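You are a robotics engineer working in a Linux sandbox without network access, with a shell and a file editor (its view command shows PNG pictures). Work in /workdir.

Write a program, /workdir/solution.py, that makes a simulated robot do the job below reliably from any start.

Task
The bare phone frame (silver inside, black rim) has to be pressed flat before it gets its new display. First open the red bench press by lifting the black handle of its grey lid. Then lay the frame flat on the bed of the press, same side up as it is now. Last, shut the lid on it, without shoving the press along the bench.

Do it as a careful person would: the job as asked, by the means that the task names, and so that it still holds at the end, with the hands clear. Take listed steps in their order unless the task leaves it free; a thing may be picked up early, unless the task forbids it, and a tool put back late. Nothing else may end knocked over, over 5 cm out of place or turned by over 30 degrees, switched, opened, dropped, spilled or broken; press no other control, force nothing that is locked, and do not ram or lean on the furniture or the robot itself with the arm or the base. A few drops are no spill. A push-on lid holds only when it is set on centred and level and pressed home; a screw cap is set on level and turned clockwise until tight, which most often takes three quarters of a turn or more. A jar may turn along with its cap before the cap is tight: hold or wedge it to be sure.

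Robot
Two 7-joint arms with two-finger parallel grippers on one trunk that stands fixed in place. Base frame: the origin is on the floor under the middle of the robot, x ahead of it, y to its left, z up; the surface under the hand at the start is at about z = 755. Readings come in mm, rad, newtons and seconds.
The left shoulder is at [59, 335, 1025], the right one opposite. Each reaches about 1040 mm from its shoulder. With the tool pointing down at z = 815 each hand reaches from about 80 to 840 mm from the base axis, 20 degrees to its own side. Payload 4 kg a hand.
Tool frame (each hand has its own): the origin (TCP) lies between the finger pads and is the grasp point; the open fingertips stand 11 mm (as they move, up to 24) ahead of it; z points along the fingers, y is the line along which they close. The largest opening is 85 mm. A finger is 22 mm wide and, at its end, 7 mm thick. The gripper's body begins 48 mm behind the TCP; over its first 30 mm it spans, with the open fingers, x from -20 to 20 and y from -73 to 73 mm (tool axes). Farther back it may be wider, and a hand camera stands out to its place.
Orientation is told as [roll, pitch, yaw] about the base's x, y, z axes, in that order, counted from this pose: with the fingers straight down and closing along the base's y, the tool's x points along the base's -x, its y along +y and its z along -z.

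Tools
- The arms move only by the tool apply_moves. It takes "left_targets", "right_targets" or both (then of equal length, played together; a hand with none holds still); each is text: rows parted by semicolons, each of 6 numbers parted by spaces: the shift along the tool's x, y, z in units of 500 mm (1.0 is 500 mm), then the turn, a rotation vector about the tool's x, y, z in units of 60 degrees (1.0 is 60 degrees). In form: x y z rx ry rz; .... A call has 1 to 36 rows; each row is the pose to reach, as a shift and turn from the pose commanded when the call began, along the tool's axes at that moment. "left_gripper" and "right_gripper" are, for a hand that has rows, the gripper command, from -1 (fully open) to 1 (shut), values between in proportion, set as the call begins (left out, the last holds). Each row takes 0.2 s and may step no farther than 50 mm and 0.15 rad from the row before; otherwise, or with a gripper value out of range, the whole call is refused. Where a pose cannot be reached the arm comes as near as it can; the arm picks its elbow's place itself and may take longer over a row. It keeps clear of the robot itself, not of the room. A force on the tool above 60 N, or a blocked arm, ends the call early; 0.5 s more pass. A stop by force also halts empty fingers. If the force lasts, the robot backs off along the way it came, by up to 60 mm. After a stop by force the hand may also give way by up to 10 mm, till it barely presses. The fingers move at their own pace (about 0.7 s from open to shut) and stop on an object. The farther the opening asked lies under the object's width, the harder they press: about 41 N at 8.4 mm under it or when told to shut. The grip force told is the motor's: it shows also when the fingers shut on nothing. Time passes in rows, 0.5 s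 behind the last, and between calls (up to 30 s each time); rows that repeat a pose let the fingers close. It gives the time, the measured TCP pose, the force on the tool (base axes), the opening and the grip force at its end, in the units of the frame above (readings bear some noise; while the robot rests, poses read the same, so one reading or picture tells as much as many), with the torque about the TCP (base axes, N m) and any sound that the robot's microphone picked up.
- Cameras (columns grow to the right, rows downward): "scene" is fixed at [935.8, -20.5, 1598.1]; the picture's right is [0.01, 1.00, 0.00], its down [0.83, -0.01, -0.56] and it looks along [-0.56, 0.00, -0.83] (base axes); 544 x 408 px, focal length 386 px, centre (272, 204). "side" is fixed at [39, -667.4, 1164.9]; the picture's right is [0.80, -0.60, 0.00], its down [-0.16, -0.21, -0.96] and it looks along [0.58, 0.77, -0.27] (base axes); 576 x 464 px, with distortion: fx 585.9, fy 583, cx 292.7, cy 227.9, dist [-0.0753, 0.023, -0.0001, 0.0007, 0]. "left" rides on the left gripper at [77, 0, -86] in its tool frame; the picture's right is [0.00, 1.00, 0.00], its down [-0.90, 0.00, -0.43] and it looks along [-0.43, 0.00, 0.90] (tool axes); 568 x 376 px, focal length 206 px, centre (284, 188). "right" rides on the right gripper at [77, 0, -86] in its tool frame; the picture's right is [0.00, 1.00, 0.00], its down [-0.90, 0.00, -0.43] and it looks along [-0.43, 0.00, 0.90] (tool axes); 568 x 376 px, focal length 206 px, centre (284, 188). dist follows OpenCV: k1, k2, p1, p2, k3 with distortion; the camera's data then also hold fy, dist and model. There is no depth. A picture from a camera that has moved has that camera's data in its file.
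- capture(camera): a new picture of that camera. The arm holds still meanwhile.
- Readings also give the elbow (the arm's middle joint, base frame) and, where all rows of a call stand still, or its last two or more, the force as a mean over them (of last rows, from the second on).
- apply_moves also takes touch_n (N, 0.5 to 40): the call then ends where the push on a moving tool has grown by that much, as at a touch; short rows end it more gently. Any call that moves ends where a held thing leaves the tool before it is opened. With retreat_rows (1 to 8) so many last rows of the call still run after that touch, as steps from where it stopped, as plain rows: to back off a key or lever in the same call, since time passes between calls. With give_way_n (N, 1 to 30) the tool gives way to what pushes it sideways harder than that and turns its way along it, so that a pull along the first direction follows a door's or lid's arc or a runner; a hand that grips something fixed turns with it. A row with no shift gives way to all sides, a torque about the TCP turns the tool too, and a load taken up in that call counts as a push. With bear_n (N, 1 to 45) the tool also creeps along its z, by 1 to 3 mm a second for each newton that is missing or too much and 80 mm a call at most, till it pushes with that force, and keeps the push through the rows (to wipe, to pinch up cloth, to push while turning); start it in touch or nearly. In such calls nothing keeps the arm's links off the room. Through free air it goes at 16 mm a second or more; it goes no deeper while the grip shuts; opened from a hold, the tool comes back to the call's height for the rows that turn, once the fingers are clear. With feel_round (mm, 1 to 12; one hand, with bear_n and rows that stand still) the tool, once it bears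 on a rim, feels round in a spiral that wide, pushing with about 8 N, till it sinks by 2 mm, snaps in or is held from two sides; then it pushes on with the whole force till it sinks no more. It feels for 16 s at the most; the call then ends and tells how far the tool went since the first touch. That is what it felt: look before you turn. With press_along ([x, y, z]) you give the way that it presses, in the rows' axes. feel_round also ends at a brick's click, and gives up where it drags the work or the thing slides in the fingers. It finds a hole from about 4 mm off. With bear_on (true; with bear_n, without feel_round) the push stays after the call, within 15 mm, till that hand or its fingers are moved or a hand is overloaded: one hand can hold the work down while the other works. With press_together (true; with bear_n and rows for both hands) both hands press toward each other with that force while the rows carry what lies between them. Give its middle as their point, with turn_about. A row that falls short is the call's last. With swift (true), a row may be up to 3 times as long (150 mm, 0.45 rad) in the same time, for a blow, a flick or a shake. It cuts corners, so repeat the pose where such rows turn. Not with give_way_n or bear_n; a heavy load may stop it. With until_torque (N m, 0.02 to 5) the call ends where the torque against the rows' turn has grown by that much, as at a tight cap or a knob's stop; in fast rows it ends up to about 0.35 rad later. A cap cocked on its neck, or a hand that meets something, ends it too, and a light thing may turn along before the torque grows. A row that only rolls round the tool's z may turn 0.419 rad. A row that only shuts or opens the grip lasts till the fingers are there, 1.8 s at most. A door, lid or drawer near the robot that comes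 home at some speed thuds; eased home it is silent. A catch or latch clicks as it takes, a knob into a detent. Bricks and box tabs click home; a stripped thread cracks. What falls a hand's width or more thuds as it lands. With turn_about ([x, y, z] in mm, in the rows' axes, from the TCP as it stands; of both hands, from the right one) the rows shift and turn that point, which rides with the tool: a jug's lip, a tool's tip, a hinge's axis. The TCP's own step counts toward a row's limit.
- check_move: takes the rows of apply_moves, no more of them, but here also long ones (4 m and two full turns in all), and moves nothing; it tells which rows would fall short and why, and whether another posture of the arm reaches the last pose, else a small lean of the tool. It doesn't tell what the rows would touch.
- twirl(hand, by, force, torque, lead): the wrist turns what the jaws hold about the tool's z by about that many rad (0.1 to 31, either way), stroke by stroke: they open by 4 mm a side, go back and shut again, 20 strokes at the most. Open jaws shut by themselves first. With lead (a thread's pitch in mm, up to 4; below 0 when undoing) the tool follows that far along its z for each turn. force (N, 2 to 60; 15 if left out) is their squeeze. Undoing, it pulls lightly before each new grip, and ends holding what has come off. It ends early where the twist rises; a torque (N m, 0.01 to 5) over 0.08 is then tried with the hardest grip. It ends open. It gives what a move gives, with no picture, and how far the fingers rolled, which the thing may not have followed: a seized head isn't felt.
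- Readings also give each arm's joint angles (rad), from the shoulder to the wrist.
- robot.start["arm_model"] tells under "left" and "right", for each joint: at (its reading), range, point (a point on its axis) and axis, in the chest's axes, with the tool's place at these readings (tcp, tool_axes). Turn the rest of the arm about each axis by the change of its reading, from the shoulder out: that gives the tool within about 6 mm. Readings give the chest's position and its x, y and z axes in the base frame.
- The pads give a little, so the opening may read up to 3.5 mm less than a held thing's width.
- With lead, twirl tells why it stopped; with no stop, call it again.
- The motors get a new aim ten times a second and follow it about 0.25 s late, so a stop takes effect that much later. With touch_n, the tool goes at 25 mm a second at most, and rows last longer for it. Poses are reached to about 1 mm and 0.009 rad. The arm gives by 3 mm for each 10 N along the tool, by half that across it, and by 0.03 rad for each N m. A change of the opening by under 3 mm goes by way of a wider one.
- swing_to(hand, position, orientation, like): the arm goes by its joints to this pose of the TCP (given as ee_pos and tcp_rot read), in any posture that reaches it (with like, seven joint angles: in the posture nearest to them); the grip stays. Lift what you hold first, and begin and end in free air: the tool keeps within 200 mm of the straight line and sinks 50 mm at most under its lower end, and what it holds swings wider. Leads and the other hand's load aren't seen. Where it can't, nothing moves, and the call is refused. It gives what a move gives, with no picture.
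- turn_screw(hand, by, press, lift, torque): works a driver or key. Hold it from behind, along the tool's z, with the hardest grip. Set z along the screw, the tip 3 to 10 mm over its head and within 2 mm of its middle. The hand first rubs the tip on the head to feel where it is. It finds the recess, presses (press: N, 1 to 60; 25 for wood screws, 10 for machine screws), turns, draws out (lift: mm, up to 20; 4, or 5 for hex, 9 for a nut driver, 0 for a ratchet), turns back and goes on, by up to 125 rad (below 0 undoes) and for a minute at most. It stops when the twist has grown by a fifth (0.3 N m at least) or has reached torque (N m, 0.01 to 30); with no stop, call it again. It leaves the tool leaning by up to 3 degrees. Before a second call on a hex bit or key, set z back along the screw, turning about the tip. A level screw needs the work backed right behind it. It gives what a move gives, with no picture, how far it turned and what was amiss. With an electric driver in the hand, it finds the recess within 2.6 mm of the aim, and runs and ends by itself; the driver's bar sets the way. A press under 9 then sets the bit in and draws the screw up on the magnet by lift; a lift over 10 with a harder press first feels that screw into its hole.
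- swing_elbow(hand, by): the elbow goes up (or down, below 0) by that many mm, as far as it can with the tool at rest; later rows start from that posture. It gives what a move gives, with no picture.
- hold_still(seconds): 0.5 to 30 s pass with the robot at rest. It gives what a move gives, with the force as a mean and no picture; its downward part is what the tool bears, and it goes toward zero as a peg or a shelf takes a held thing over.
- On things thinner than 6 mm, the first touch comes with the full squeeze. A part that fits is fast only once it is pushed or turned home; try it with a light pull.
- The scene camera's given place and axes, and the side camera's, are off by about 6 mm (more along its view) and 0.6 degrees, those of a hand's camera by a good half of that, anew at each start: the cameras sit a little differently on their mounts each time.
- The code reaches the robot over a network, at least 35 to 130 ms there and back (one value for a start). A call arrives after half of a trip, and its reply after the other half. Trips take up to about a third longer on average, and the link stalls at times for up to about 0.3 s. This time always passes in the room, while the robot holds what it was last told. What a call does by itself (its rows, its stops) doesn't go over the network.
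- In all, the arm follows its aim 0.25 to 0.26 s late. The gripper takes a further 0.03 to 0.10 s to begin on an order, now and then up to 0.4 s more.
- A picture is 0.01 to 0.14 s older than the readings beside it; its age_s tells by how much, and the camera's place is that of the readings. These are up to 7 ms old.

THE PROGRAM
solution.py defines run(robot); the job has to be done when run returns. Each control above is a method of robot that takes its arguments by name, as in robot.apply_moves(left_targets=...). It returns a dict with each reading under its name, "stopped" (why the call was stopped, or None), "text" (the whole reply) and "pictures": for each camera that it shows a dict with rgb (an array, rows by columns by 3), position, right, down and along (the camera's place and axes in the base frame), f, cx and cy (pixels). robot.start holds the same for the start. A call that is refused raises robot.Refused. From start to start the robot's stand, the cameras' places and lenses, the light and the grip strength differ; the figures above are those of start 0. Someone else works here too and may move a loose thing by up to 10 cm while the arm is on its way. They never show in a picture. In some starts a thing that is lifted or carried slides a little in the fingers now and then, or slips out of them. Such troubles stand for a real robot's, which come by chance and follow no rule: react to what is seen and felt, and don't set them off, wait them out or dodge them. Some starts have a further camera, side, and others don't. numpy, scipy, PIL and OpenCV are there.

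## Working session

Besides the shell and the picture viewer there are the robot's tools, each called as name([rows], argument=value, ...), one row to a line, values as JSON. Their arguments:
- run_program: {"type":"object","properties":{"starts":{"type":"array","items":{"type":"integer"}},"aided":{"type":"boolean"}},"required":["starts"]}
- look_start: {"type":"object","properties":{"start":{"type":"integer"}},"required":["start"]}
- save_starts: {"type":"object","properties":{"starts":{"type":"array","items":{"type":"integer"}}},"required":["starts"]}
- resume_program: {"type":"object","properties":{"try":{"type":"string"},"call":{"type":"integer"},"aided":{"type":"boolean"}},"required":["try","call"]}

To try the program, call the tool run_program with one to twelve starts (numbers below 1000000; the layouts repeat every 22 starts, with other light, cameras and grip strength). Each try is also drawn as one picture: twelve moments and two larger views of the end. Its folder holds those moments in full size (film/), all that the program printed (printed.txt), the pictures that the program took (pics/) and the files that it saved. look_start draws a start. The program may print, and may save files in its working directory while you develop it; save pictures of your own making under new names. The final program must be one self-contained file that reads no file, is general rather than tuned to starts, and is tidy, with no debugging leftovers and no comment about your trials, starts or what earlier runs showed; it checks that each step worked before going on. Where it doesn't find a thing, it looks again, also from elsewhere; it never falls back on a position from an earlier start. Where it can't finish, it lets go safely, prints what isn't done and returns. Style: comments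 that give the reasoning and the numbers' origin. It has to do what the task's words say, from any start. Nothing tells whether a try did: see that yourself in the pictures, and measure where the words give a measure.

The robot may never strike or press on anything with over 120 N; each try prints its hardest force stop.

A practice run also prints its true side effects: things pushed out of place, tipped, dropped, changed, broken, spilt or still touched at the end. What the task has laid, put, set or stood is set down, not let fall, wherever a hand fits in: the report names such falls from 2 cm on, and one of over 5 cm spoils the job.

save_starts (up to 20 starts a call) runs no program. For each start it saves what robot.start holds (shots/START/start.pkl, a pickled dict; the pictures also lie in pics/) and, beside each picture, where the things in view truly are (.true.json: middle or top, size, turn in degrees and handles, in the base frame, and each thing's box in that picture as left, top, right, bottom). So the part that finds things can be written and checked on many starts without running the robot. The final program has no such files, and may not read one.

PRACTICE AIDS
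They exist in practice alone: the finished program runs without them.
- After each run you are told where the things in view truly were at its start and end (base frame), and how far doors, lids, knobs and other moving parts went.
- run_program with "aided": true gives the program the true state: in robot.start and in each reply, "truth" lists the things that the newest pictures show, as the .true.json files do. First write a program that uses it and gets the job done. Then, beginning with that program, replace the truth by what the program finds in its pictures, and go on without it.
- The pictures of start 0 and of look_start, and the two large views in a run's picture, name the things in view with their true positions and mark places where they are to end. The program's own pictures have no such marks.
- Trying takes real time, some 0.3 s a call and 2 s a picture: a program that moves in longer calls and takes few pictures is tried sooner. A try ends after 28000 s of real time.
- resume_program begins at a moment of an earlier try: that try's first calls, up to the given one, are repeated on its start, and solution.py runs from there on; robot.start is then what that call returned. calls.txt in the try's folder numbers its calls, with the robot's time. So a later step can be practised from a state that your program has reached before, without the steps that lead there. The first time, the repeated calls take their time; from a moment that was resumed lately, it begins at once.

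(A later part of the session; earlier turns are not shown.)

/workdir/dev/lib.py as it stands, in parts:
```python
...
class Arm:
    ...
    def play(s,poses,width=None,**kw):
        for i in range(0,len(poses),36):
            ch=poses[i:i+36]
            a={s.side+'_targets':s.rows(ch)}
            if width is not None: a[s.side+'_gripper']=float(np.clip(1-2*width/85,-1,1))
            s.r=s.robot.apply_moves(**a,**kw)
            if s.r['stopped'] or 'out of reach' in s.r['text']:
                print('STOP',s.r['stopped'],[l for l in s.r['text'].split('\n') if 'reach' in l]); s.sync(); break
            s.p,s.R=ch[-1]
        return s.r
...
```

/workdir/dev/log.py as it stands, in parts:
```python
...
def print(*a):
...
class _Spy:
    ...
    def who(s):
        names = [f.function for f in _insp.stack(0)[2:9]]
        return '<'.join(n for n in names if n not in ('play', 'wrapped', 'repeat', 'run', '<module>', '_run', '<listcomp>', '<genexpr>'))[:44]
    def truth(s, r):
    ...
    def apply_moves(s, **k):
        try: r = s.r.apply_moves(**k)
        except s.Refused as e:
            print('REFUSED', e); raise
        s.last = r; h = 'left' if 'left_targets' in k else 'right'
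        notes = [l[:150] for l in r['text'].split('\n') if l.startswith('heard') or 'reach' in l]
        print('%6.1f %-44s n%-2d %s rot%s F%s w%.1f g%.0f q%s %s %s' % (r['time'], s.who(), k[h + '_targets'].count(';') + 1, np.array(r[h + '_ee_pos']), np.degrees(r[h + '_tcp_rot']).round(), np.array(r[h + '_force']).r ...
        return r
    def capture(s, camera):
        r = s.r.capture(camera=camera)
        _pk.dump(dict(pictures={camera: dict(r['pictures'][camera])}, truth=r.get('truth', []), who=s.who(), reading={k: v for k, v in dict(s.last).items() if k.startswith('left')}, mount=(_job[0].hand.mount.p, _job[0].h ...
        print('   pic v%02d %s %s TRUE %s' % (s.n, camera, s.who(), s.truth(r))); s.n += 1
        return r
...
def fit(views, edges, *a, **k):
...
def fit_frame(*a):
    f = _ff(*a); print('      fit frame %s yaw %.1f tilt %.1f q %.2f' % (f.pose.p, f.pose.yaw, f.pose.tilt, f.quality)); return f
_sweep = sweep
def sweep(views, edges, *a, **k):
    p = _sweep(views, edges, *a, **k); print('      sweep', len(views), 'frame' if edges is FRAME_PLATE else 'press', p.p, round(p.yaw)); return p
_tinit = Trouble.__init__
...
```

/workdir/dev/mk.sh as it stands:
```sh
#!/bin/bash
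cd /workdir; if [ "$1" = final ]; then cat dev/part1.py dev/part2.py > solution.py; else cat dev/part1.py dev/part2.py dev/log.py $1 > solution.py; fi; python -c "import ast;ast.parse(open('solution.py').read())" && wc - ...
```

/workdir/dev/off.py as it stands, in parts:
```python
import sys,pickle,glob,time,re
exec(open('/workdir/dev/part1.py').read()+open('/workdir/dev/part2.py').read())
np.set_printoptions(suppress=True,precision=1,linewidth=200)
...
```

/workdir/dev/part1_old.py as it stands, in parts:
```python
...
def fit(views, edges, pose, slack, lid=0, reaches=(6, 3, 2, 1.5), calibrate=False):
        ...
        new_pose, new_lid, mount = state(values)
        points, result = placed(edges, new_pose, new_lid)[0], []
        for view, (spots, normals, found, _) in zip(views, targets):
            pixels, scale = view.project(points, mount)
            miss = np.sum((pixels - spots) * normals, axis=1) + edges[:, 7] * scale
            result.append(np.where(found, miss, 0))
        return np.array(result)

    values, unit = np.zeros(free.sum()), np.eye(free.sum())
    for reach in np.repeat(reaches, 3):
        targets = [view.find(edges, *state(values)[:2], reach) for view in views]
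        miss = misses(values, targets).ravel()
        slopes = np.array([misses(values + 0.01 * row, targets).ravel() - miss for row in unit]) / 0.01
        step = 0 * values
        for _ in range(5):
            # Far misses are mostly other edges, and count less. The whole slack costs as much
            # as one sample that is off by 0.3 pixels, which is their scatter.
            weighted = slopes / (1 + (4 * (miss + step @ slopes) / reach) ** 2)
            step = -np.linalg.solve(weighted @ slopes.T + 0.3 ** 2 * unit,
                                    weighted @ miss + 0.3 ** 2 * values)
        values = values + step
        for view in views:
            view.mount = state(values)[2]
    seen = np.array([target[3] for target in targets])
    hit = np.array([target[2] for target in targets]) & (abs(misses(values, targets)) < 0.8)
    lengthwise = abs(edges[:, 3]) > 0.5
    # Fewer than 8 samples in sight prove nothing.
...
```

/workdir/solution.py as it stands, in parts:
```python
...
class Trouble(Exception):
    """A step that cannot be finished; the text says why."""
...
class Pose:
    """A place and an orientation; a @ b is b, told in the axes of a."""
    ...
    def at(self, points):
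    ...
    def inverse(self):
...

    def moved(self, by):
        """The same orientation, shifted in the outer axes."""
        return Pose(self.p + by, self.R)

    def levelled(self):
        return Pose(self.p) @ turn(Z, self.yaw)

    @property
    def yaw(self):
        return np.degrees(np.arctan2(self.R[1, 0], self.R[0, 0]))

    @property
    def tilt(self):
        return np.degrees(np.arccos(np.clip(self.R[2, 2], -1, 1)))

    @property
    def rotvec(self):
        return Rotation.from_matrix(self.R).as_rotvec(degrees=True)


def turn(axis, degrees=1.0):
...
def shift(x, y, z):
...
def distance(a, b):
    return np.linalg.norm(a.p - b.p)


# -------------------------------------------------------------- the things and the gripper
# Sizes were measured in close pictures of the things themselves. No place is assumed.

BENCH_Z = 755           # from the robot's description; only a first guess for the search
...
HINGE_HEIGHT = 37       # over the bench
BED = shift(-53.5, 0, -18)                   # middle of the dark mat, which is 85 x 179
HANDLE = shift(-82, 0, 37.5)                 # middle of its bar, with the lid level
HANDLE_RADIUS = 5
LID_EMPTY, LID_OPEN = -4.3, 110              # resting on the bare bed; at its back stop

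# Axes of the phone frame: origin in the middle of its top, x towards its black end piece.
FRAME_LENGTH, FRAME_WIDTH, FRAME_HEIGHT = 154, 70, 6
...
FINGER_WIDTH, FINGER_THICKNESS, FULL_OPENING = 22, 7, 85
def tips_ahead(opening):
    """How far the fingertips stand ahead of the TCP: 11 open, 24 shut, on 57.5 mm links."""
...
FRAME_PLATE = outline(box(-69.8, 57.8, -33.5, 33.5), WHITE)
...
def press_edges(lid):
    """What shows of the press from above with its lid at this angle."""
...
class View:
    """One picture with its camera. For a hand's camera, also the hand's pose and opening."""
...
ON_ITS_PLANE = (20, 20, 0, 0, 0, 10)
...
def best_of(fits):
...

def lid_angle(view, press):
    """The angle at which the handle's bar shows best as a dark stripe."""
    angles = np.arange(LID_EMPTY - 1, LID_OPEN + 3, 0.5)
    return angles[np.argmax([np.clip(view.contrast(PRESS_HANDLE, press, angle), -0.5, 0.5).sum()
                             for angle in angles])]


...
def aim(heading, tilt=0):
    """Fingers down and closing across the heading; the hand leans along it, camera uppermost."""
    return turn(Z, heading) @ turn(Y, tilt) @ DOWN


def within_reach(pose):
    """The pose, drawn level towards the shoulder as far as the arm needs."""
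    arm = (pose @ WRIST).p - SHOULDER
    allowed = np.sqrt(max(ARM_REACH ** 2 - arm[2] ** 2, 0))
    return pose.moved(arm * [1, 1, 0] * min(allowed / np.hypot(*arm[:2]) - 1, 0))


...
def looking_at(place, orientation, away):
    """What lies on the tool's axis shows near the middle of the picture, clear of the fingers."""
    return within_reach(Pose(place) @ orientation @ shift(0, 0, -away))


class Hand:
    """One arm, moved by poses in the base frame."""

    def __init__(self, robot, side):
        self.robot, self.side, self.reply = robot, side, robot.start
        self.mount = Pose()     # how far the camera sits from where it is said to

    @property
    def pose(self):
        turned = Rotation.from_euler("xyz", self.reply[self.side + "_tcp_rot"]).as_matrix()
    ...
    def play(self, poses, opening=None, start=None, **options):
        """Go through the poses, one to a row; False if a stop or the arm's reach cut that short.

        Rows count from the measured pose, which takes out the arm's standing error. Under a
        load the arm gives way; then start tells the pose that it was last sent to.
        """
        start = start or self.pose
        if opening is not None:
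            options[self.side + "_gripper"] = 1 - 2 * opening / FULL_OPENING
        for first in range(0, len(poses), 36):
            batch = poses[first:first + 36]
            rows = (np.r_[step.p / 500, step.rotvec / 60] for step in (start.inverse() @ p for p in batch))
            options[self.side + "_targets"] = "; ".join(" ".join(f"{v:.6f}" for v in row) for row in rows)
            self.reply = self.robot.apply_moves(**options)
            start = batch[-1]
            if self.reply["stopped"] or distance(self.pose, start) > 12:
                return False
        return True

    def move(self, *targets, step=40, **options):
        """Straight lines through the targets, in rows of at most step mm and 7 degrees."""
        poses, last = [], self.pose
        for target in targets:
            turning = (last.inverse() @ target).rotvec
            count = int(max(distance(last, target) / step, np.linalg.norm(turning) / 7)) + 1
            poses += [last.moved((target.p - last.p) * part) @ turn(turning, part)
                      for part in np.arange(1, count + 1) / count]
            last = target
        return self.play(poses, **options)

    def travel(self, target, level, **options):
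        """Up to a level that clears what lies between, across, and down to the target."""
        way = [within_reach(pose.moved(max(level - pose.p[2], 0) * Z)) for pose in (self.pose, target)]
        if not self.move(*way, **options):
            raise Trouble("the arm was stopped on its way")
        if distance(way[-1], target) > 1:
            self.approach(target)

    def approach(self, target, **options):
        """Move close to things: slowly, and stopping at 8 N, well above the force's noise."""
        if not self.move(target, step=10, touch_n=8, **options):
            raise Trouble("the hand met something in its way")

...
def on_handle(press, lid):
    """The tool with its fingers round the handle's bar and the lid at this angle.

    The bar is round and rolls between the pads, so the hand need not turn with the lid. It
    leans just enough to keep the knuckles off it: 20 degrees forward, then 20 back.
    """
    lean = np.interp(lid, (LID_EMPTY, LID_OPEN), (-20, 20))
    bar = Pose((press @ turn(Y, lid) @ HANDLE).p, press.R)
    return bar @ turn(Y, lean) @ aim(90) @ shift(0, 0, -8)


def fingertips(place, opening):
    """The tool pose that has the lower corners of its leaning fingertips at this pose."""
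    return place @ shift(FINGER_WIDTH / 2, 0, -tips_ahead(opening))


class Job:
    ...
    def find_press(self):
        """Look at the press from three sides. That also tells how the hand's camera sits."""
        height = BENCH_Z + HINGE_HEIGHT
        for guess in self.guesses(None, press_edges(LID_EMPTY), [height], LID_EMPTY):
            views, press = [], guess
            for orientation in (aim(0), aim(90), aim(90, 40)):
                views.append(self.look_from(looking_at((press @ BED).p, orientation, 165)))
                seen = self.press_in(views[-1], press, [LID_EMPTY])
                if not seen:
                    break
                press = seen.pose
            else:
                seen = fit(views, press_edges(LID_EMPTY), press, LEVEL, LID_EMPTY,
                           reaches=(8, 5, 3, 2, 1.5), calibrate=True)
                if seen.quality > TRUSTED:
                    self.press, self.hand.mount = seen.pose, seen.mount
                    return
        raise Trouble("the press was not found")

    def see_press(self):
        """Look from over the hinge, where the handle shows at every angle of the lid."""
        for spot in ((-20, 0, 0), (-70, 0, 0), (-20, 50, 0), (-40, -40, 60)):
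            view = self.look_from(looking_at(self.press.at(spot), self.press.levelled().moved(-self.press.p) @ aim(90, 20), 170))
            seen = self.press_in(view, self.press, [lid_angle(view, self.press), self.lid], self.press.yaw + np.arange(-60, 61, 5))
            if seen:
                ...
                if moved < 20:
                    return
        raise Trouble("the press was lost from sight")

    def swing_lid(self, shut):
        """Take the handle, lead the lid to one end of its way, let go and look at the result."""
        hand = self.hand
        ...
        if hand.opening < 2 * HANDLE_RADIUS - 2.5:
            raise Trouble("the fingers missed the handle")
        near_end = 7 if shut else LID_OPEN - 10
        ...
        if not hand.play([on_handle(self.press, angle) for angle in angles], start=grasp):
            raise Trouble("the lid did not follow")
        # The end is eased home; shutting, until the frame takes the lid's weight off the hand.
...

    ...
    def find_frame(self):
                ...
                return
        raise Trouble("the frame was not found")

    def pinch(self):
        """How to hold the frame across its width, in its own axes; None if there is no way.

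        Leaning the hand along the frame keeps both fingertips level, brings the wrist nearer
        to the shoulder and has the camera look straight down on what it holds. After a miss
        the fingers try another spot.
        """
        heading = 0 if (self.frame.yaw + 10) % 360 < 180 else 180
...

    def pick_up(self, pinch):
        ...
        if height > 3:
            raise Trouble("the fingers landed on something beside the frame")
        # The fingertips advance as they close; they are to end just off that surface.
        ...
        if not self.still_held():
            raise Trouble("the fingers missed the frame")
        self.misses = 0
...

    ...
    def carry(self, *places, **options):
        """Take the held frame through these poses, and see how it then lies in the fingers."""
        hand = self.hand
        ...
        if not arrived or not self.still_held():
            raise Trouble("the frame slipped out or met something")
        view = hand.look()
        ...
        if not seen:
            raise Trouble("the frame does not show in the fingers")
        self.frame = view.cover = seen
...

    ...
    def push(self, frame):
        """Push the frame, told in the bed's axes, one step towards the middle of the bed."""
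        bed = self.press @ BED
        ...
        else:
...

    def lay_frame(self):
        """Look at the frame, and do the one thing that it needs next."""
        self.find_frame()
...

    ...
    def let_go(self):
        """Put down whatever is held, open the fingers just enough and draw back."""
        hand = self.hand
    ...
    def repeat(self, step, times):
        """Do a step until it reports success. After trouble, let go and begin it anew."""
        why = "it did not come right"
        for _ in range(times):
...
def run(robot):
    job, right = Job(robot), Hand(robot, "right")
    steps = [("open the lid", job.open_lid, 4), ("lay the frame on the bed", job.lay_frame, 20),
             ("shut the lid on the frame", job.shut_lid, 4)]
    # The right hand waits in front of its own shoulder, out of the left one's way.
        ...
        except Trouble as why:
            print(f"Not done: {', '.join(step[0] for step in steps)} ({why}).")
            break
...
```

```bash
cd /workdir && cat > dev/part2.py <<'E'


# ------------------------------------------------------------------------------ the hand

DOWN = Pose(R=np.diag([-1.0, 1.0, -1.0]))    # the tool at roll, pitch and yaw 0
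SHOULDER = np.array([59, 335, 1025])         # the left one, from the robot's description
WRIST = shift(0, 0, -310)                    # from the arm's model
ARM_REACH = 722         # shoulder to wrist; the arm's model gives 735 with a straight elbow


def aim(heading, lean=0):
    """Fingers down and closing across the heading; the hand leans along it, camera uppermost."""
    return turn(Z, heading) @ turn(Y, lean) @ DOWN


def fingertips(place, opening):
    """The tool pose that has the lower corners of its leaning fingertips at this pose."""
    return place @ shift(FINGER_WIDTH / 2, 0, -tips_ahead(opening))


def within_reach(pose):
    """The pose, drawn level towards the shoulder as far as the arm needs."""
    arm = (pose @ WRIST).p - SHOULDER
    allowed = np.sqrt(max(ARM_REACH ** 2 - arm[2] ** 2, 0))
    return pose.moved(arm * [1, 1, 0] * min(allowed / np.hypot(*arm[:2]) - 1, 0))


def looking_at(place, orientation, away):
    """What lies on the tool's axis shows near the middle of the picture, clear of the fingers."""
    return within_reach(Pose(place, orientation.R) @ shift(0, 0, -away))


def hand_points():
    """Points all through the open hand: fingers, knuckles, body, wrist and camera."""
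    backs = (-12, 10, 45, 78, 90, 200)
    half_x, half_y = (11, 11, 15, 20, 42, 45), (47, 52, 71, 71, 45, 45)
    body = [(x * np.interp(back, backs, half_x), y * np.interp(back, backs, half_y), -back)
            for back in range(-12, 200, 8) for x in np.linspace(-1, 1, 7)
            for y in np.linspace(-1, 1, 13) if back < 90 or x * x + y * y < 1.2]
    camera = [(x, y, z) for x in (60, 80, 100) for y in range(-45, 46, 15) for z in (-75, -100)]
    return np.array(body + camera)


HAND_POINTS = hand_points()


class Hand:
    """One arm, moved by poses in the base frame."""

    def __init__(self, robot, side):
        self.robot, self.side, self.reply = robot, side, robot.start
        self.mount = Pose()     # how far the camera sits from where it is said to

    @property
    def pose(self):
        turned = Rotation.from_euler("xyz", self.reply[self.side + "_tcp_rot"]).as_matrix()
        return Pose(self.reply[self.side + "_ee_pos"], turned) @ DOWN

    @property
    def opening(self):
        return self.reply[self.side + "_width"]

    def play(self, poses, opening=None, start=None, **options):
        """Go through the poses, one to a row; False if a stop or the arm's reach cut that short.

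        Rows count from the measured pose, which takes out the arm's standing error. Under a
        load the arm gives way; then start tells the pose that it was last sent to.
        """
        start = start or self.pose
        if opening is not None:
            options[self.side + "_gripper"] = 1 - 2 * opening / FULL_OPENING
        for first in range(0, len(poses), 36):
            batch = poses[first:first + 36]
            steps = [start.inverse() @ pose for pose in batch]
            options[self.side + "_targets"] = "; ".join(
                " ".join(f"{value:.6f}" for value in (*step.p / 500, *step.rotvec / 60))
                for step in steps)
            self.reply = self.robot.apply_moves(**options)
            start = batch[-1]
            if self.reply["stopped"] or distance(self.pose, start) > 12:
                return False
        return True

    def move(self, *targets, step=40, **options):
        """Straight lines through the targets, in rows of at most step mm and 7 degrees."""
        poses, last = [], self.pose
        for target in targets:
            turning = (last.inverse() @ target).rotvec
            count = int(max(distance(last, target) / step, np.linalg.norm(turning) / 7)) + 1
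            poses += [last.moved((target.p - last.p) * part) @ turn(turning, part)
                      for part in np.arange(1, count + 1) / count]
            last = target
        return self.play(poses, **options)

    def approach(self, target, **options):
        """Move close to things: slowly, and stopping at 8 N, well above the force's noise."""
        if not self.move(target, step=10, touch_n=8, **options):
            raise Trouble("the hand met something in its way")

    def travel(self, target, level, opening):
        """Up to a level that clears what lies between, across, and down to the target."""
        way = [within_reach(pose.moved(max(level - pose.p[2], 0) * Z))
               for pose in (self.pose, target)]
        if not self.move(way[0]) or not self.move(way[1], opening=opening):
            raise Trouble("the arm was stopped on its way")
        if distance(way[1], target) > 1:
            self.approach(target)

    def grip(self, opening):
        # Four rows outlast the fingers' delay and travel.
        self.play([self.pose] * 4, opening)

    def look(self):
        picture = self.robot.capture(camera=self.side)["pictures"][self.side]
        return View(picture, self.mount, self.pose, self.opening)


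# ------------------------------------------------------------------------------- the job

WORK_AREA, WORK_SPAN = (580, 0), 400         # the stretch of bench that the arms can reach
LOOKOUTS = ((540, 120), (480, -100), (620, 20), (400, 200))      # spread over it
SEARCH_SPAN = 130       # a thing may have been moved by 100 since it was last seen
TRUSTED, CERTAIN = 0.5, 0.65                 # qualities of a fit; chance gives about 0.4

PINCH_OPENING = 80      # 5 to spare on each side of the frame
STEEPEST_ROLL = 25      # beyond it the bench keeps the lower finger from the frame's side
SET_DOWN = BED.p[0] - 25                     # nearer the hinge, the knuckles would meet the lid


class Job:
    def __init__(self, robot):
        self.robot, self.hand = robot, Hand(robot, "left")
        self.press, self.lid = None, LID_EMPTY      # as last seen
        self.frame = None                           # as last seen or let go
        self.holding = None                         # "lid" or "frame"
        self.in_hand = None                         # the held frame, in the tool's axes
        self.laid = False                           # whether the hand set it on the bed
        self.misses = 0                             # failed pinches of it where it now lies

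    @property
    def bench(self):
        return self.press.p[2] - HINGE_HEIGHT if self.press else BENCH_Z

    def travel(self, tool, opening):
        # The open lid stands 130 over the bench; this leaves the fingertips 25 over that.
        self.hand.travel(tool, self.bench + 180, opening)

    def look_from(self, tool):
        self.travel(tool, FULL_OPENING)
        return self.hand.look()

    def wide_views(self):
        """Pictures from one lookout after another, well over anything that stands on a bench."""
        for x, y in LOOKOUTS:
            # At a lean of 25 degrees the camera looks straight down.
            yield self.look_from(shift(x, y, self.bench + 330) @ aim(90, 25))

    def room(self, tool):
        """The least distance from the open hand to the lid and its handle."""
        points = (self.press @ turn(Y, self.lid)).inverse().at(tool.at(HAND_POINTS))
        return min(np.linalg.norm(np.maximum(abs(points - middle) - half, 0), axis=1).min()
                   for middle, half in LID_BOXES)

    # ---- the press

    def press_in(self, view, near, lids, span=SEARCH_SPAN, slack=SLOPE_HELD):
        """The press in a view, where it is thought to be or else around there; or None."""
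        def fits():
            for lid in lids:
                yield fit([view], press_edges(lid), near, slack, lid)
            for lid in lids:
                for guess in sweep(view, press_edges(lid), near.p, span, [near.p[2]], lid=lid):
                    yield fit([view], press_edges(lid), guess, slack, lid)

        seen = best_of(fits(), CERTAIN)
        return seen if seen.quality > TRUSTED else None

    def find_press(self):
        """Look from afar, then from three sides. That also tells how the hand's camera sits."""
        middle = shift(*WORK_AREA, BENCH_Z + HINGE_HEIGHT)
        for wide in self.wide_views():
            views, seen = [wide], self.press_in(wide, middle, [LID_EMPTY], WORK_SPAN)
            for orientation in (aim(0), aim(90), aim(90, 40)):
                if seen:
                    views.append(self.look_from(looking_at(seen.pose.at(BED.p), orientation, 165)))
                    seen = self.press_in(views[-1], seen.pose, [LID_EMPTY])
            if seen:
                seen = fit(views, press_edges(LID_EMPTY), seen.pose, SLOPE_HELD, LID_EMPTY,
                           calibrate=True)
                if seen.quality > CERTAIN:
                    self.press, self.hand.mount = seen.pose, seen.mount
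                    return
        raise Trouble("the press was not found")

    def see_press(self):
        """Look from over the hinge, where the handle shows at every angle of the lid."""
        for spot in ((-20, 0, 0), (-70, 0, 0), (-20, 50, 0), (-40, -40, 60)):
            view = self.look_from(looking_at(self.press.at(spot), self.press @ aim(90, 20), 170))
            lids = [lid_angle(view, self.press), self.lid]
            seen = self.press_in(view, self.press, lids, slack=ON_ITS_PLANE)
            if seen:
                moved = distance(seen.pose, self.press)
                self.press, self.lid = seen.pose, seen.lid
                if moved < 20:          # else it was seen from the side: look again
                    return
        raise Trouble("the press was lost from sight")

    def on_handle(self, lid):
        """The tool with its fingers round the handle's bar and the lid at this angle.

        The bar is round and rolls between the pads, so the hand need not turn with the lid. It
        leans just enough to keep the knuckles off it: 20 degrees forward, then 20 back.
        """
        lean = np.interp(lid, (LID_EMPTY, LID_OPEN), (-20, 20))
        bar = Pose((self.press @ turn(Y, lid) @ HANDLE).p, self.press.R)
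        return bar @ turn(Y, lean) @ aim(90) @ shift(0, 0, -8)

    def lead_lid(self, begin, end, step, **options):
        """Lead the held handle along its arc, by step degrees to a row."""
        angles = np.linspace(begin, end, int(abs(end - begin) / step) + 2)
        poses = [self.on_handle(angle) for angle in angles]
        return self.hand.play(poses[1:], start=poses[0], **options)

    def swing_lid(self, end):
        """Take the handle, lead the lid to one end of its way, let go and look at the result."""
        hand = self.hand
        self.see_press()
        grasp = self.on_handle(self.lid)
        self.travel(grasp @ shift(0, 0, -30), HANDLE_OPENING)
        hand.approach(grasp)
        self.holding = "lid"
        # 4.3 under the bar's width gives some 20 N: firm, yet the bar can roll.
        hand.grip(2 * HANDLE_RADIUS - 4.3)
        if hand.opening < 2 * HANDLE_RADIUS - 2.5:
            raise Trouble("the fingers missed the handle")
        # Ease the lid off and ease it home, until its stop or the frame takes it. The touch
        # stays far below the push that would slide the press.
        first, last = np.clip([self.lid, end], 7, LID_OPEN - 10)
        if not (self.lead_lid(self.lid, first, 1) and self.lead_lid(first, last, 4)):
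            raise Trouble("the lid did not follow")
        self.lead_lid(last, end, 0.5, touch_n=6)
        self.let_go()
        self.see_press()

    def open_lid(self):
        if not self.press:
            self.find_press()
        self.swing_lid(LID_OPEN)
        return self.lid > LID_OPEN - 8

    def shut_lid(self):
        self.swing_lid(LID_EMPTY)
        # On the flat frame the lid lies level; on the bare bed it would sink 4.3 degrees lower.
        return -3 < self.lid < 2

    # ---- the frame

    def frame_in(self, view, near, span=SEARCH_SPAN):
        """The frame in a view: where it is thought to be, flat nearby, or leaning; or None."""
        # It may lie on the bench or on something as high as the press.
        heights = self.bench + FRAME_HEIGHT + np.array([0, 13, 26, 39])

        def guesses():
            yield near
            yield from sweep(view, FRAME_PLATE, near.p, span, [near.p[2], *heights])
            for slope in (turn(X, 18), turn(X, 36), turn(Y, 15)):
                for height in heights[1:]:
                    yield from sweep(view, FRAME_PLATE, near.p, span, [height], slope)[:2]

        seen = best_of((fit_frame(view, guess) for guess in guesses()), CERTAIN)
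        return seen.pose if seen.quality > TRUSTED and seen.pose.p[2] > self.bench - 15 else None

    def find_frame(self):
        """Look closely where the frame last was, or else where a wide view shows it."""
        def places():
            yield self.frame
            for wide in self.wide_views():
                yield self.frame_in(wide, shift(*WORK_AREA, self.bench), WORK_SPAN)

        for place in filter(None, places()):
            tool = looking_at(place.p, aim(90, 35), 110)
            while self.room(tool) < 15:
                tool = tool.moved(10 * Z)
            view = self.look_from(tool)
            self.frame = self.frame_in(view, place)
            if self.frame:
                return view
        raise Trouble("the frame was not found")

    def pinch(self):
        """How to hold the frame across its width, in its own axes; None if there is no way.

        Leaning the hand along the frame keeps both fingertips level, brings the wrist nearer
        to the shoulder and has the camera look straight down on what it holds. After a miss
        the fingers try another spot.
        """
        if abs(self.frame.roll) > STEEPEST_ROLL:
            return None
        # Of the two ways to lean, take the one towards the left shoulder.
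        heading = 0 if (self.frame.yaw - 45) % 360 < 180 else 180
        for along in (0, 35, -35)[self.misses:]:
            for lean in (35, 25, 45, 15):
                pinch = turn(Z, heading) @ shift(along, 0, -FRAME_HEIGHT) @ aim(0, lean)
                tools = [fingertips(self.frame @ shift(0, 0, height) @ pinch, PINCH_OPENING)
                         for height in (0, 15, 40)]
                if distance(within_reach(tools[1]), tools[1]) == 0 and min(map(self.room, tools)) > 4:
                    return pinch
        return None

    def pick_up(self, pinch):
        """Grip the frame; False if a look on the way down shows that it has moved."""
        hand = self.hand

        def tool(height):
            return fingertips(self.frame @ shift(0, 0, height) @ pinch, PINCH_OPENING)

        for height in (50, 15):
            self.misses += 1
            hand.approach(within_reach(tool(height)), opening=PINCH_OPENING)
            self.misses -= 1
            before, self.frame = self.frame, self.frame_in(hand.look(), self.frame) or self.frame
            change = before.inverse() @ self.frame
            if self.frame is before or distance(before, self.frame) > 12 or abs(change.yaw) > 12:
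                return False
        self.misses += 1
        hand.approach(tool(12))
        # Feel for the surface under the frame. Beside a rolled frame, the outer corner of the
        # lower finger meets it early, and closing takes that corner away from it.
        hand.move(tool(-5), step=2, touch_n=3)
        rise = np.tan(np.radians(abs(self.frame.roll)))
        gap = (PINCH_OPENING - FRAME_WIDTH) / 2
        height = (hand.pose.p - tool(0).p) @ self.frame.R[:, 2] - gap * rise
        if height > 3 + FINGER_THICKNESS * rise:
            raise Trouble("the fingers landed on something beside the frame")
        # The fingertips advance as they close; they are to end just off that surface.
        advance = tips_ahead(FRAME_WIDTH - 2) - tips_ahead(PINCH_OPENING)
        hand.move(tool(height + 0.8) @ shift(0, 0, -advance))
        self.holding, self.laid = "frame", False
        hand.grip(0)
        self.in_hand = hand.pose.inverse() @ self.frame
        if not self.still_held():
            raise Trouble("the fingers missed the frame")
        self.misses = 0
        return True

    def still_held(self):
        return abs(self.hand.opening - FRAME_WIDTH) < 4

    def carry(self, *places, **options):
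        """Take the held frame through these poses, and see how it then lies in the fingers."""
        hand = self.hand
        tools = [within_reach(place @ self.in_hand.inverse()) for place in places]
        arrived = hand.move(*tools, **options)
        self.frame = hand.pose @ self.in_hand
        if not arrived or not self.still_held():
            raise Trouble("the frame slipped out or met something")
        seen = self.frame_in(hand.look(), self.frame)
        if not seen:
            raise Trouble("the frame does not show in the fingers")
        self.frame, self.in_hand = seen, hand.pose.inverse() @ seen

    def bring_to_bed(self):
        """Carry the frame low, round the open lid: if it slips it falls little and stays face up."""
        def place(x, y, underside):
            end = 90 if self.in_hand.R[0, 0] < 0 else -90       # the hand is to lean to the left
            return self.press @ shift(x, y, underside + FRAME_HEIGHT) @ turn(Z, end)

        self.carry(self.frame.moved(9 * Z), step=5)
        x, y, z = self.press.inverse().at(self.frame.p)
        # 9 over the hinge clears the body of the press, and the small things on a bench.
        height = max(z - FRAME_HEIGHT, 9)
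        way = [self.frame.moved((height + FRAME_HEIGHT - z) * Z), place(x, y, height)]
        if x > -40:
            # Pass on the right, as far out as the leaning hand needs. Until then keep 150
            # behind the hinge: the handle reaches back 70, and the knuckles 73 forward.
            y = min(y, -190)
            while self.room(place(20, y, height) @ self.in_hand.inverse()) < 15:
                y -= 5
            way.append(place(min(x, 150), y, height))
        self.carry(*way, place(SET_DOWN, y, height), step=20)
        self.carry(place(SET_DOWN, 0, BED.p[2] + 12), step=15)
        self.hand.approach(place(SET_DOWN, 0, BED.p[2] + 6) @ self.in_hand.inverse())
        self.laid = self.still_held()
        self.let_go()

    def drag(self):
        """Slide a frame that cannot be pinched to a better place, under the shut fingertips."""
        hand, frame = self.hand, self.frame
        spot, to_shoulder = frame.p, unit((SHOULDER - frame.p) * [1, 1, 0])
        heading = 90
        if abs(frame.roll) > 12:
            # It leans on something. Pressed at its upper edge it tips level, and slides onto that.
            uphill = np.sign(frame.roll) * frame.R[:, 1]
            spot, way = frame.p + 22 * uphill, 55 * unit(uphill * [1, 1, 0])
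            heading = 45 + (frame.yaw - 45) % 180
        elif np.linalg.norm(frame.p - SHOULDER) > ARM_REACH and not self.misses:
            way, heading = 50 * to_shoulder, np.degrees(np.arctan2(to_shoulder[1], to_shoulder[0]))
        else:
            # Something is in the fingers' way. A short slide does not push it far.
            way = -25 * self.press.R[:, 0]
        tool = fingertips(Pose(spot) @ aim(heading, 30), 0)
        self.misses = 0
        self.travel(tool.moved(20 * Z), 0)
        if hand.move(tool.moved(-25 * Z), step=3, touch_n=4):
            raise Trouble("the fingertips did not meet the frame")
        hand.move(hand.pose.moved(way), step=3, bear_n=4, press_along=list(-Z @ hand.pose.R))
        self.frame = frame.moved(way)

    def push(self, frame):
        """Push the frame, told in the bed's axes, one step towards the middle of the bed."""
        bed = self.press @ BED
        if abs(frame.p[1]) > 4:
            # Sideways with the back of the shut fingers.
            opening, side = 0, np.sign(frame.p[1])
            end = np.array([frame.p[0], side * (FRAME_LENGTH / 2 + FINGER_THICKNESS), 1.5])
            begin = end + (frame.p[1] + side * 10) * Y
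        else:
            # Forward with two fingers set apart, which also squares the frame.
            opening = 60
            end = np.array([-FRAME_WIDTH / 2 - FINGER_WIDTH / 2, frame.p[1], 1.5])
            begin = end + (frame.p[0] - 8 - 45 * abs(frame.R[0, 0])) * X
        begin, end = (bed @ Pose(place) @ aim(0) @ shift(0, 0, -tips_ahead(opening))
                      for place in (begin, end))
        self.travel(begin, opening)
        self.hand.move(end, step=3, touch_n=6)
        self.hand.move(self.hand.pose.moved(5 * unit(begin.p - end.p)))
        self.frame = bed @ shift(0, 0, FRAME_HEIGHT) @ turn(Z, 90)

    def lay_frame(self):
        """Look at the frame, and do the one thing that it needs next."""
        view = self.find_frame()
        if distance(self.frame, self.press @ BED) < 60:
            seen = fit([view], press_edges(self.lid), self.press, ON_ITS_PLANE, self.lid)
            if seen.quality > CERTAIN:
                self.press = seen.pose
            else:
                self.see_press()
        frame = (self.press @ BED).inverse() @ self.frame
        (x, y, z), askew = frame.p, abs(frame.yaw % 180 - 90)
        on_bed = (abs(z - FRAME_HEIGHT) < 6 and frame.tilt < 5
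                  and -45 < x < 7 and abs(y) < 40 and askew < 25)
        pinch = None if on_bed and self.laid else self.pinch()
        if pinch:
            if self.pick_up(pinch):
                self.bring_to_bed()
        elif not on_bed:
            self.drag()
        # The bed has 7 to spare across the frame and 11 along it.
        elif x > -3 and abs(y) <= 4 and askew < 2:
            return True
        else:
            self.push(frame)
        return False

    # ---- the whole

    def let_go(self):
        """Put down whatever is held, open the fingers just enough and draw back."""
        hand = self.hand
        if self.holding == "frame":
            if self.still_held():
                hand.move(hand.pose.moved((self.bench - hand.pose.p[2]) * Z), step=5, touch_n=3)
                self.frame = hand.pose @ self.in_hand
            if hand.opening > FRAME_WIDTH / 2:
                hand.grip(min(hand.opening + 7, FULL_OPENING))
        elif self.holding == "lid":
            hand.grip(HANDLE_OPENING)
            hand.move(hand.pose @ shift(0, 0, -30), step=10)
        self.holding = None

    def repeat(self, step, rounds, troubles):
        """Do a step until it reports success. After trouble, let go and begin it anew."""
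        for _ in range(rounds):
            try:
                if step():
                    return
            except (Trouble, self.robot.Refused) as trouble:
                self.let_go()
                troubles -= 1
                if not troubles:
                    raise Trouble(trouble)
        raise Trouble("it did not come right")


def run(robot):
    job = Job(robot)
    steps = [("open the lid", job.open_lid, 4, 3),
             ("lay the frame on the bed", job.lay_frame, 25, 10),
             ("shut the lid on the frame", job.shut_lid, 4, 3)]
    # The right hand waits in front of its own shoulder, out of the left one's way.
    Hand(robot, "right").move(shift(380, -420, 1100) @ DOWN)
    while steps:
        try:
            job.repeat(*steps[0][1:])
        except Trouble as why:
            print(f"Not done: {', '.join(step[0] for step in steps)} ({why}).")
            break
        steps.pop(0)
    job.hand.move(within_reach(job.hand.pose.moved(80 * Z)))
E
python - <<'E'
s=open('/workdir/dev/part1.py').read()
a=s.index("def fit_press("); b=s.index("def lid_angle(")
s=s[:a]+s[b:]
s=s.replace('''    def levelled(self):
        return Pose(self.p) @ turn(Z, self.yaw)

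''','')
s=s.replace('''    @property
    def tilt(self):''','''    @property
    def roll(self):
        """The slope of its y axis."""
        return np.degrees(np.arcsin(self.R[2, 1]))

    @property
    def tilt(self):''')
s=s.replace('''    return np.linalg.norm(a.p - b.p)
''','''    return np.linalg.norm(a.p - b.p)


def unit(vector):
    return vector / np.linalg.norm(vector)
''')
s=s.replace("values, unit = np.zeros(free.sum()), np.eye(free.sum())","values, each = np.zeros(free.sum()), np.eye(free.sum())").replace("for row in unit])","for row in each])").replace("0.3 ** 2 * unit","0.3 ** 2 * each")
s=s.replace('''HANDLE_RADIUS = 5
''','''HANDLE_RADIUS = 5
HANDLE_OPENING = 28     # fits between the bar and the lid, with 9 to spare on each side of the bar
LID_BOXES = (((-46, 0, -3), (50, 87, 8)), ((-82, 0, 24), (5, 42, 19)))   # middles and half sizes
''')
open('/workdir/dev/part1.py','w').write(s)
s=open('/workdir/dev/log.py').read()
s=s.replace('''def sweep(views, edges, *a, **k):
    p = _sweep(views, edges, *a, **k); print('      sweep', len(views), 'frame' if edges is FRAME_PLATE else 'press', p.p, round(p.yaw)); return p''','''def sweep(view, edges, *a, **k):
    P = _sweep(view, edges, *a, **k); print('      sweep', 'frame' if edges is FRAME_PLATE else 'press', [(p.p.round().tolist(), round(p.yaw)) for p in P]); return P''')
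s=s.replace("print('      fit frame %s yaw %.1f tilt %.1f q %.2f' % (f.pose.p, f.pose.yaw, f.pose.tilt, f.quality))","print('      fit frame %s yaw %.1f tilt %.1f roll %.1f q %.2f' % (f.pose.p, f.pose.yaw, f.pose.tilt, f.pose.roll, f.quality))")
s=s.replace("'<genexpr>'))","'<genexpr>', '_run_code', '_run_module_as_main'))")
open('/workdir/dev/log.py','w').write(s)
E
dev/mk.sh
```

```text
932 solution.py
```

run_program(starts=[9,7], aided=true)

```text
start 9: the program ran to its end; ended at 200 s after 111 calls; force stops 0; side effects: none; picture: runs/010_start9/film.png
truly, at the start (base frame, mm): press lid middle [420.0, 10.0, 790.0], turned to -4.0 degrees (shut 0.0, open 110.0); phone frame middle [745.0, 20.0, 795.0], turned 90.0 degrees; press bed top [414.0, 10.0, 774.0], turned 90.0 degrees; steel tweezers middle [573.0, 110.0, 763.0], turned 86.0 degrees; tweezer arm middle [576.0, 99.0, 763.0], turned to -0.0 degrees (shut 0.0, open 4.0); bonding press middle [413.0, 10.0, 777.0], turned -90.0 degrees; blue glue brush middle [555.0, -19.0, 763.0], turned 92.0 degrees; steel screw dish middle [577.0, -150.0, 768.0], turned 90.0 degrees; glue tin middle [575.0, -235.0, 769.0], turned -90.0 degrees; laptop lid middle [779.0, 67.0, 788.0], turned to -0.0 degrees (shut 0.0, open 130.0); spray head middle [801.0, -205.0, 884.0], turned 128.0 degrees; grey laptop middle [779.0, 67.0, 771.0], turned 85.0 degrees; plain paper sheet middle [808.0, 163.0, 761.0]; spray trigger middle [815.0, -222.0, 952.0], turned to -0.0 degrees (shut 0.0, open 22.0); tape roll middle [712.0, -205.0, 770.0], turned 90.0 degrees; ruled sheet middle [824.0, 156.0, 760.0]
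truly, at the end (base frame, mm): press lid middle [419.0, 10.0, 793.0], turned to -0.3 degrees (shut 0.0, open 110.0); phone frame middle [413.0, 8.0, 778.0], turned 90.0 degrees; press bed top [414.0, 10.0, 774.0], turned 90.0 degrees; bonding press middle [413.0, 10.0, 777.0], turned -90.0 degrees; steel tweezers middle [573.0, 110.0, 763.0], turned 86.0 degrees; tweezer arm middle [576.0, 99.0, 763.0], turned to -0.0 degrees (shut 0.0, open 4.0); blue glue brush middle [555.0, -19.0, 763.0], turned 92.0 degrees; steel screw dish middle [577.0, -150.0, 768.0], turned 90.0 degrees; wireless charging pad middle [580.0, -550.0, 770.0], turned -90.0 degrees; laptop lid middle [779.0, 67.0, 788.0], turned to -0.0 degrees (shut 0.0, open 130.0); grey laptop middle [779.0, 67.0, 771.0], turned 85.0 degrees; glue tin middle [575.0, -235.0, 769.0], turned -90.0 degrees; test button middle [550.0, -660.0, 775.0], slid to -0.0 (shut 0.0, open 2.0); small black battery middle [717.0, -150.0, 762.0], turned 82.0 degrees; spray head middle [801.0, -205.0, 884.0], turned 128.0 degrees
truly, parts that move: press lid turns from 0 (shut) to 110 (open) degrees: -4 at the start, -4 to 110 on the way, -0.3 at the end; tweezer arm turns from 0 (shut) to 4 (open) degrees: -0 at the start, -0 to -0 on the way, -0 at the end; laptop lid turns from 0 (shut) to 130 (open) degrees: -0 at the start, -0 to -0 on the way, -0 at the end; spray trigger turns from 0 (shut) to 22 (open) degrees: -0 at the start, -0 to -0 on the way, -0 at the end; test button slides from 0 (shut) to 2 (open) mm: -0 at the start, -0 to -0 on the way, -0 at the end
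!!! TROUBLE the frame slipped out or met something

start 7: the program ran to its end; ended at 161 s after 87 calls; force stops 0; side effects: none; picture: runs/010_start7/film.png
truly, at the start (base frame, mm): press lid middle [370.0, -40.0, 790.0], turned to -4.0 degrees (shut 0.0, open 110.0); phone frame middle [695.0, -29.0, 795.0], turned 90.0 degrees; press bed top [364.0, -40.0, 774.0], turned 90.0 degrees; spray head middle [751.0, -254.0, 884.0], turned 128.0 degrees; glue tin middle [525.0, -285.0, 769.0], turned -90.0 degrees; spray trigger middle [765.0, -272.0, 952.0], turned to -0.0 degrees (shut 0.0, open 22.0); steel tweezers middle [523.0, 60.0, 763.0], turned 86.0 degrees; tweezer arm middle [526.0, 49.0, 763.0], turned to -0.0 degrees (shut 0.0, open 4.0); steel screw dish middle [527.0, -200.0, 768.0], turned 90.0 degrees; tape roll middle [662.0, -255.0, 770.0], turned 90.0 degrees; glass cleaner bottle middle [740.0, -240.0, 856.0], turned 128.0 degrees; small black battery middle [667.0, -200.0, 762.0], turned 82.0 degrees; wireless charging pad middle [530.0, -600.0, 770.0], turned -90.0 degrees; white usb adapter middle [762.0, -290.0, 763.0], turned 90.0 degrees; blue glue brush middle [505.0, -68.0, 763.0], turned 92.0 degrees; laptop lid middle [729.0, 18.0, 788.0], turned to -0.0 degrees (shut 0.0, open 130.0)
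truly, at the end (base frame, mm): press lid middle [369.0, -40.0, 793.0], turned to -0.3 degrees (shut 0.0, open 110.0); phone frame middle [366.0, -40.0, 778.0], turned 90.0 degrees; press bed top [364.0, -40.0, 774.0], turned 90.0 degrees; bonding press middle [363.0, -40.0, 777.0], turned -90.0 degrees; steel tweezers middle [523.0, 60.0, 763.0], turned 86.0 degrees; tweezer arm middle [526.0, 49.0, 763.0], turned to -0.0 degrees (shut 0.0, open 4.0); blue glue brush middle [505.0, -68.0, 763.0], turned 92.0 degrees; steel screw dish middle [527.0, -200.0, 768.0], turned 90.0 degrees; glue tin middle [525.0, -285.0, 769.0], turned -90.0 degrees; wireless charging pad middle [530.0, -600.0, 770.0], turned -90.0 degrees; laptop lid middle [729.0, 18.0, 788.0], turned to -0.0 degrees (shut 0.0, open 130.0); grey laptop middle [729.0, 18.0, 771.0], turned 85.0 degrees; spray head middle [751.0, -254.0, 884.0], turned 128.0 degrees; small black battery middle [667.0, -200.0, 762.0], turned 82.0 degrees; spray trigger middle [765.0, -272.0, 952.0], turned to -0.0 degrees (shut 0.0, open 22.0)
truly, parts that move: press lid turns from 0 (shut) to 110 (open) degrees: -4 at the start, -4 to 110 on the way, -0.3 at the end; spray trigger turns from 0 (shut) to 22 (open) degrees: -0 at the start, -0 to -0 on the way, -0 at the end; tweezer arm turns from 0 (shut) to 4 (open) degrees: -0 at the start, -0 to -0 on the way, -0 at the end; laptop lid turns from 0 (shut) to 130 (open) degrees: -0 at the start, -0 to -0 on the way, -0 at the end; new phone display flex cable turns from 0 (shut) to 170 (open) degrees: -0 at the start, -0 to -0 on the way, -0 at the end
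```

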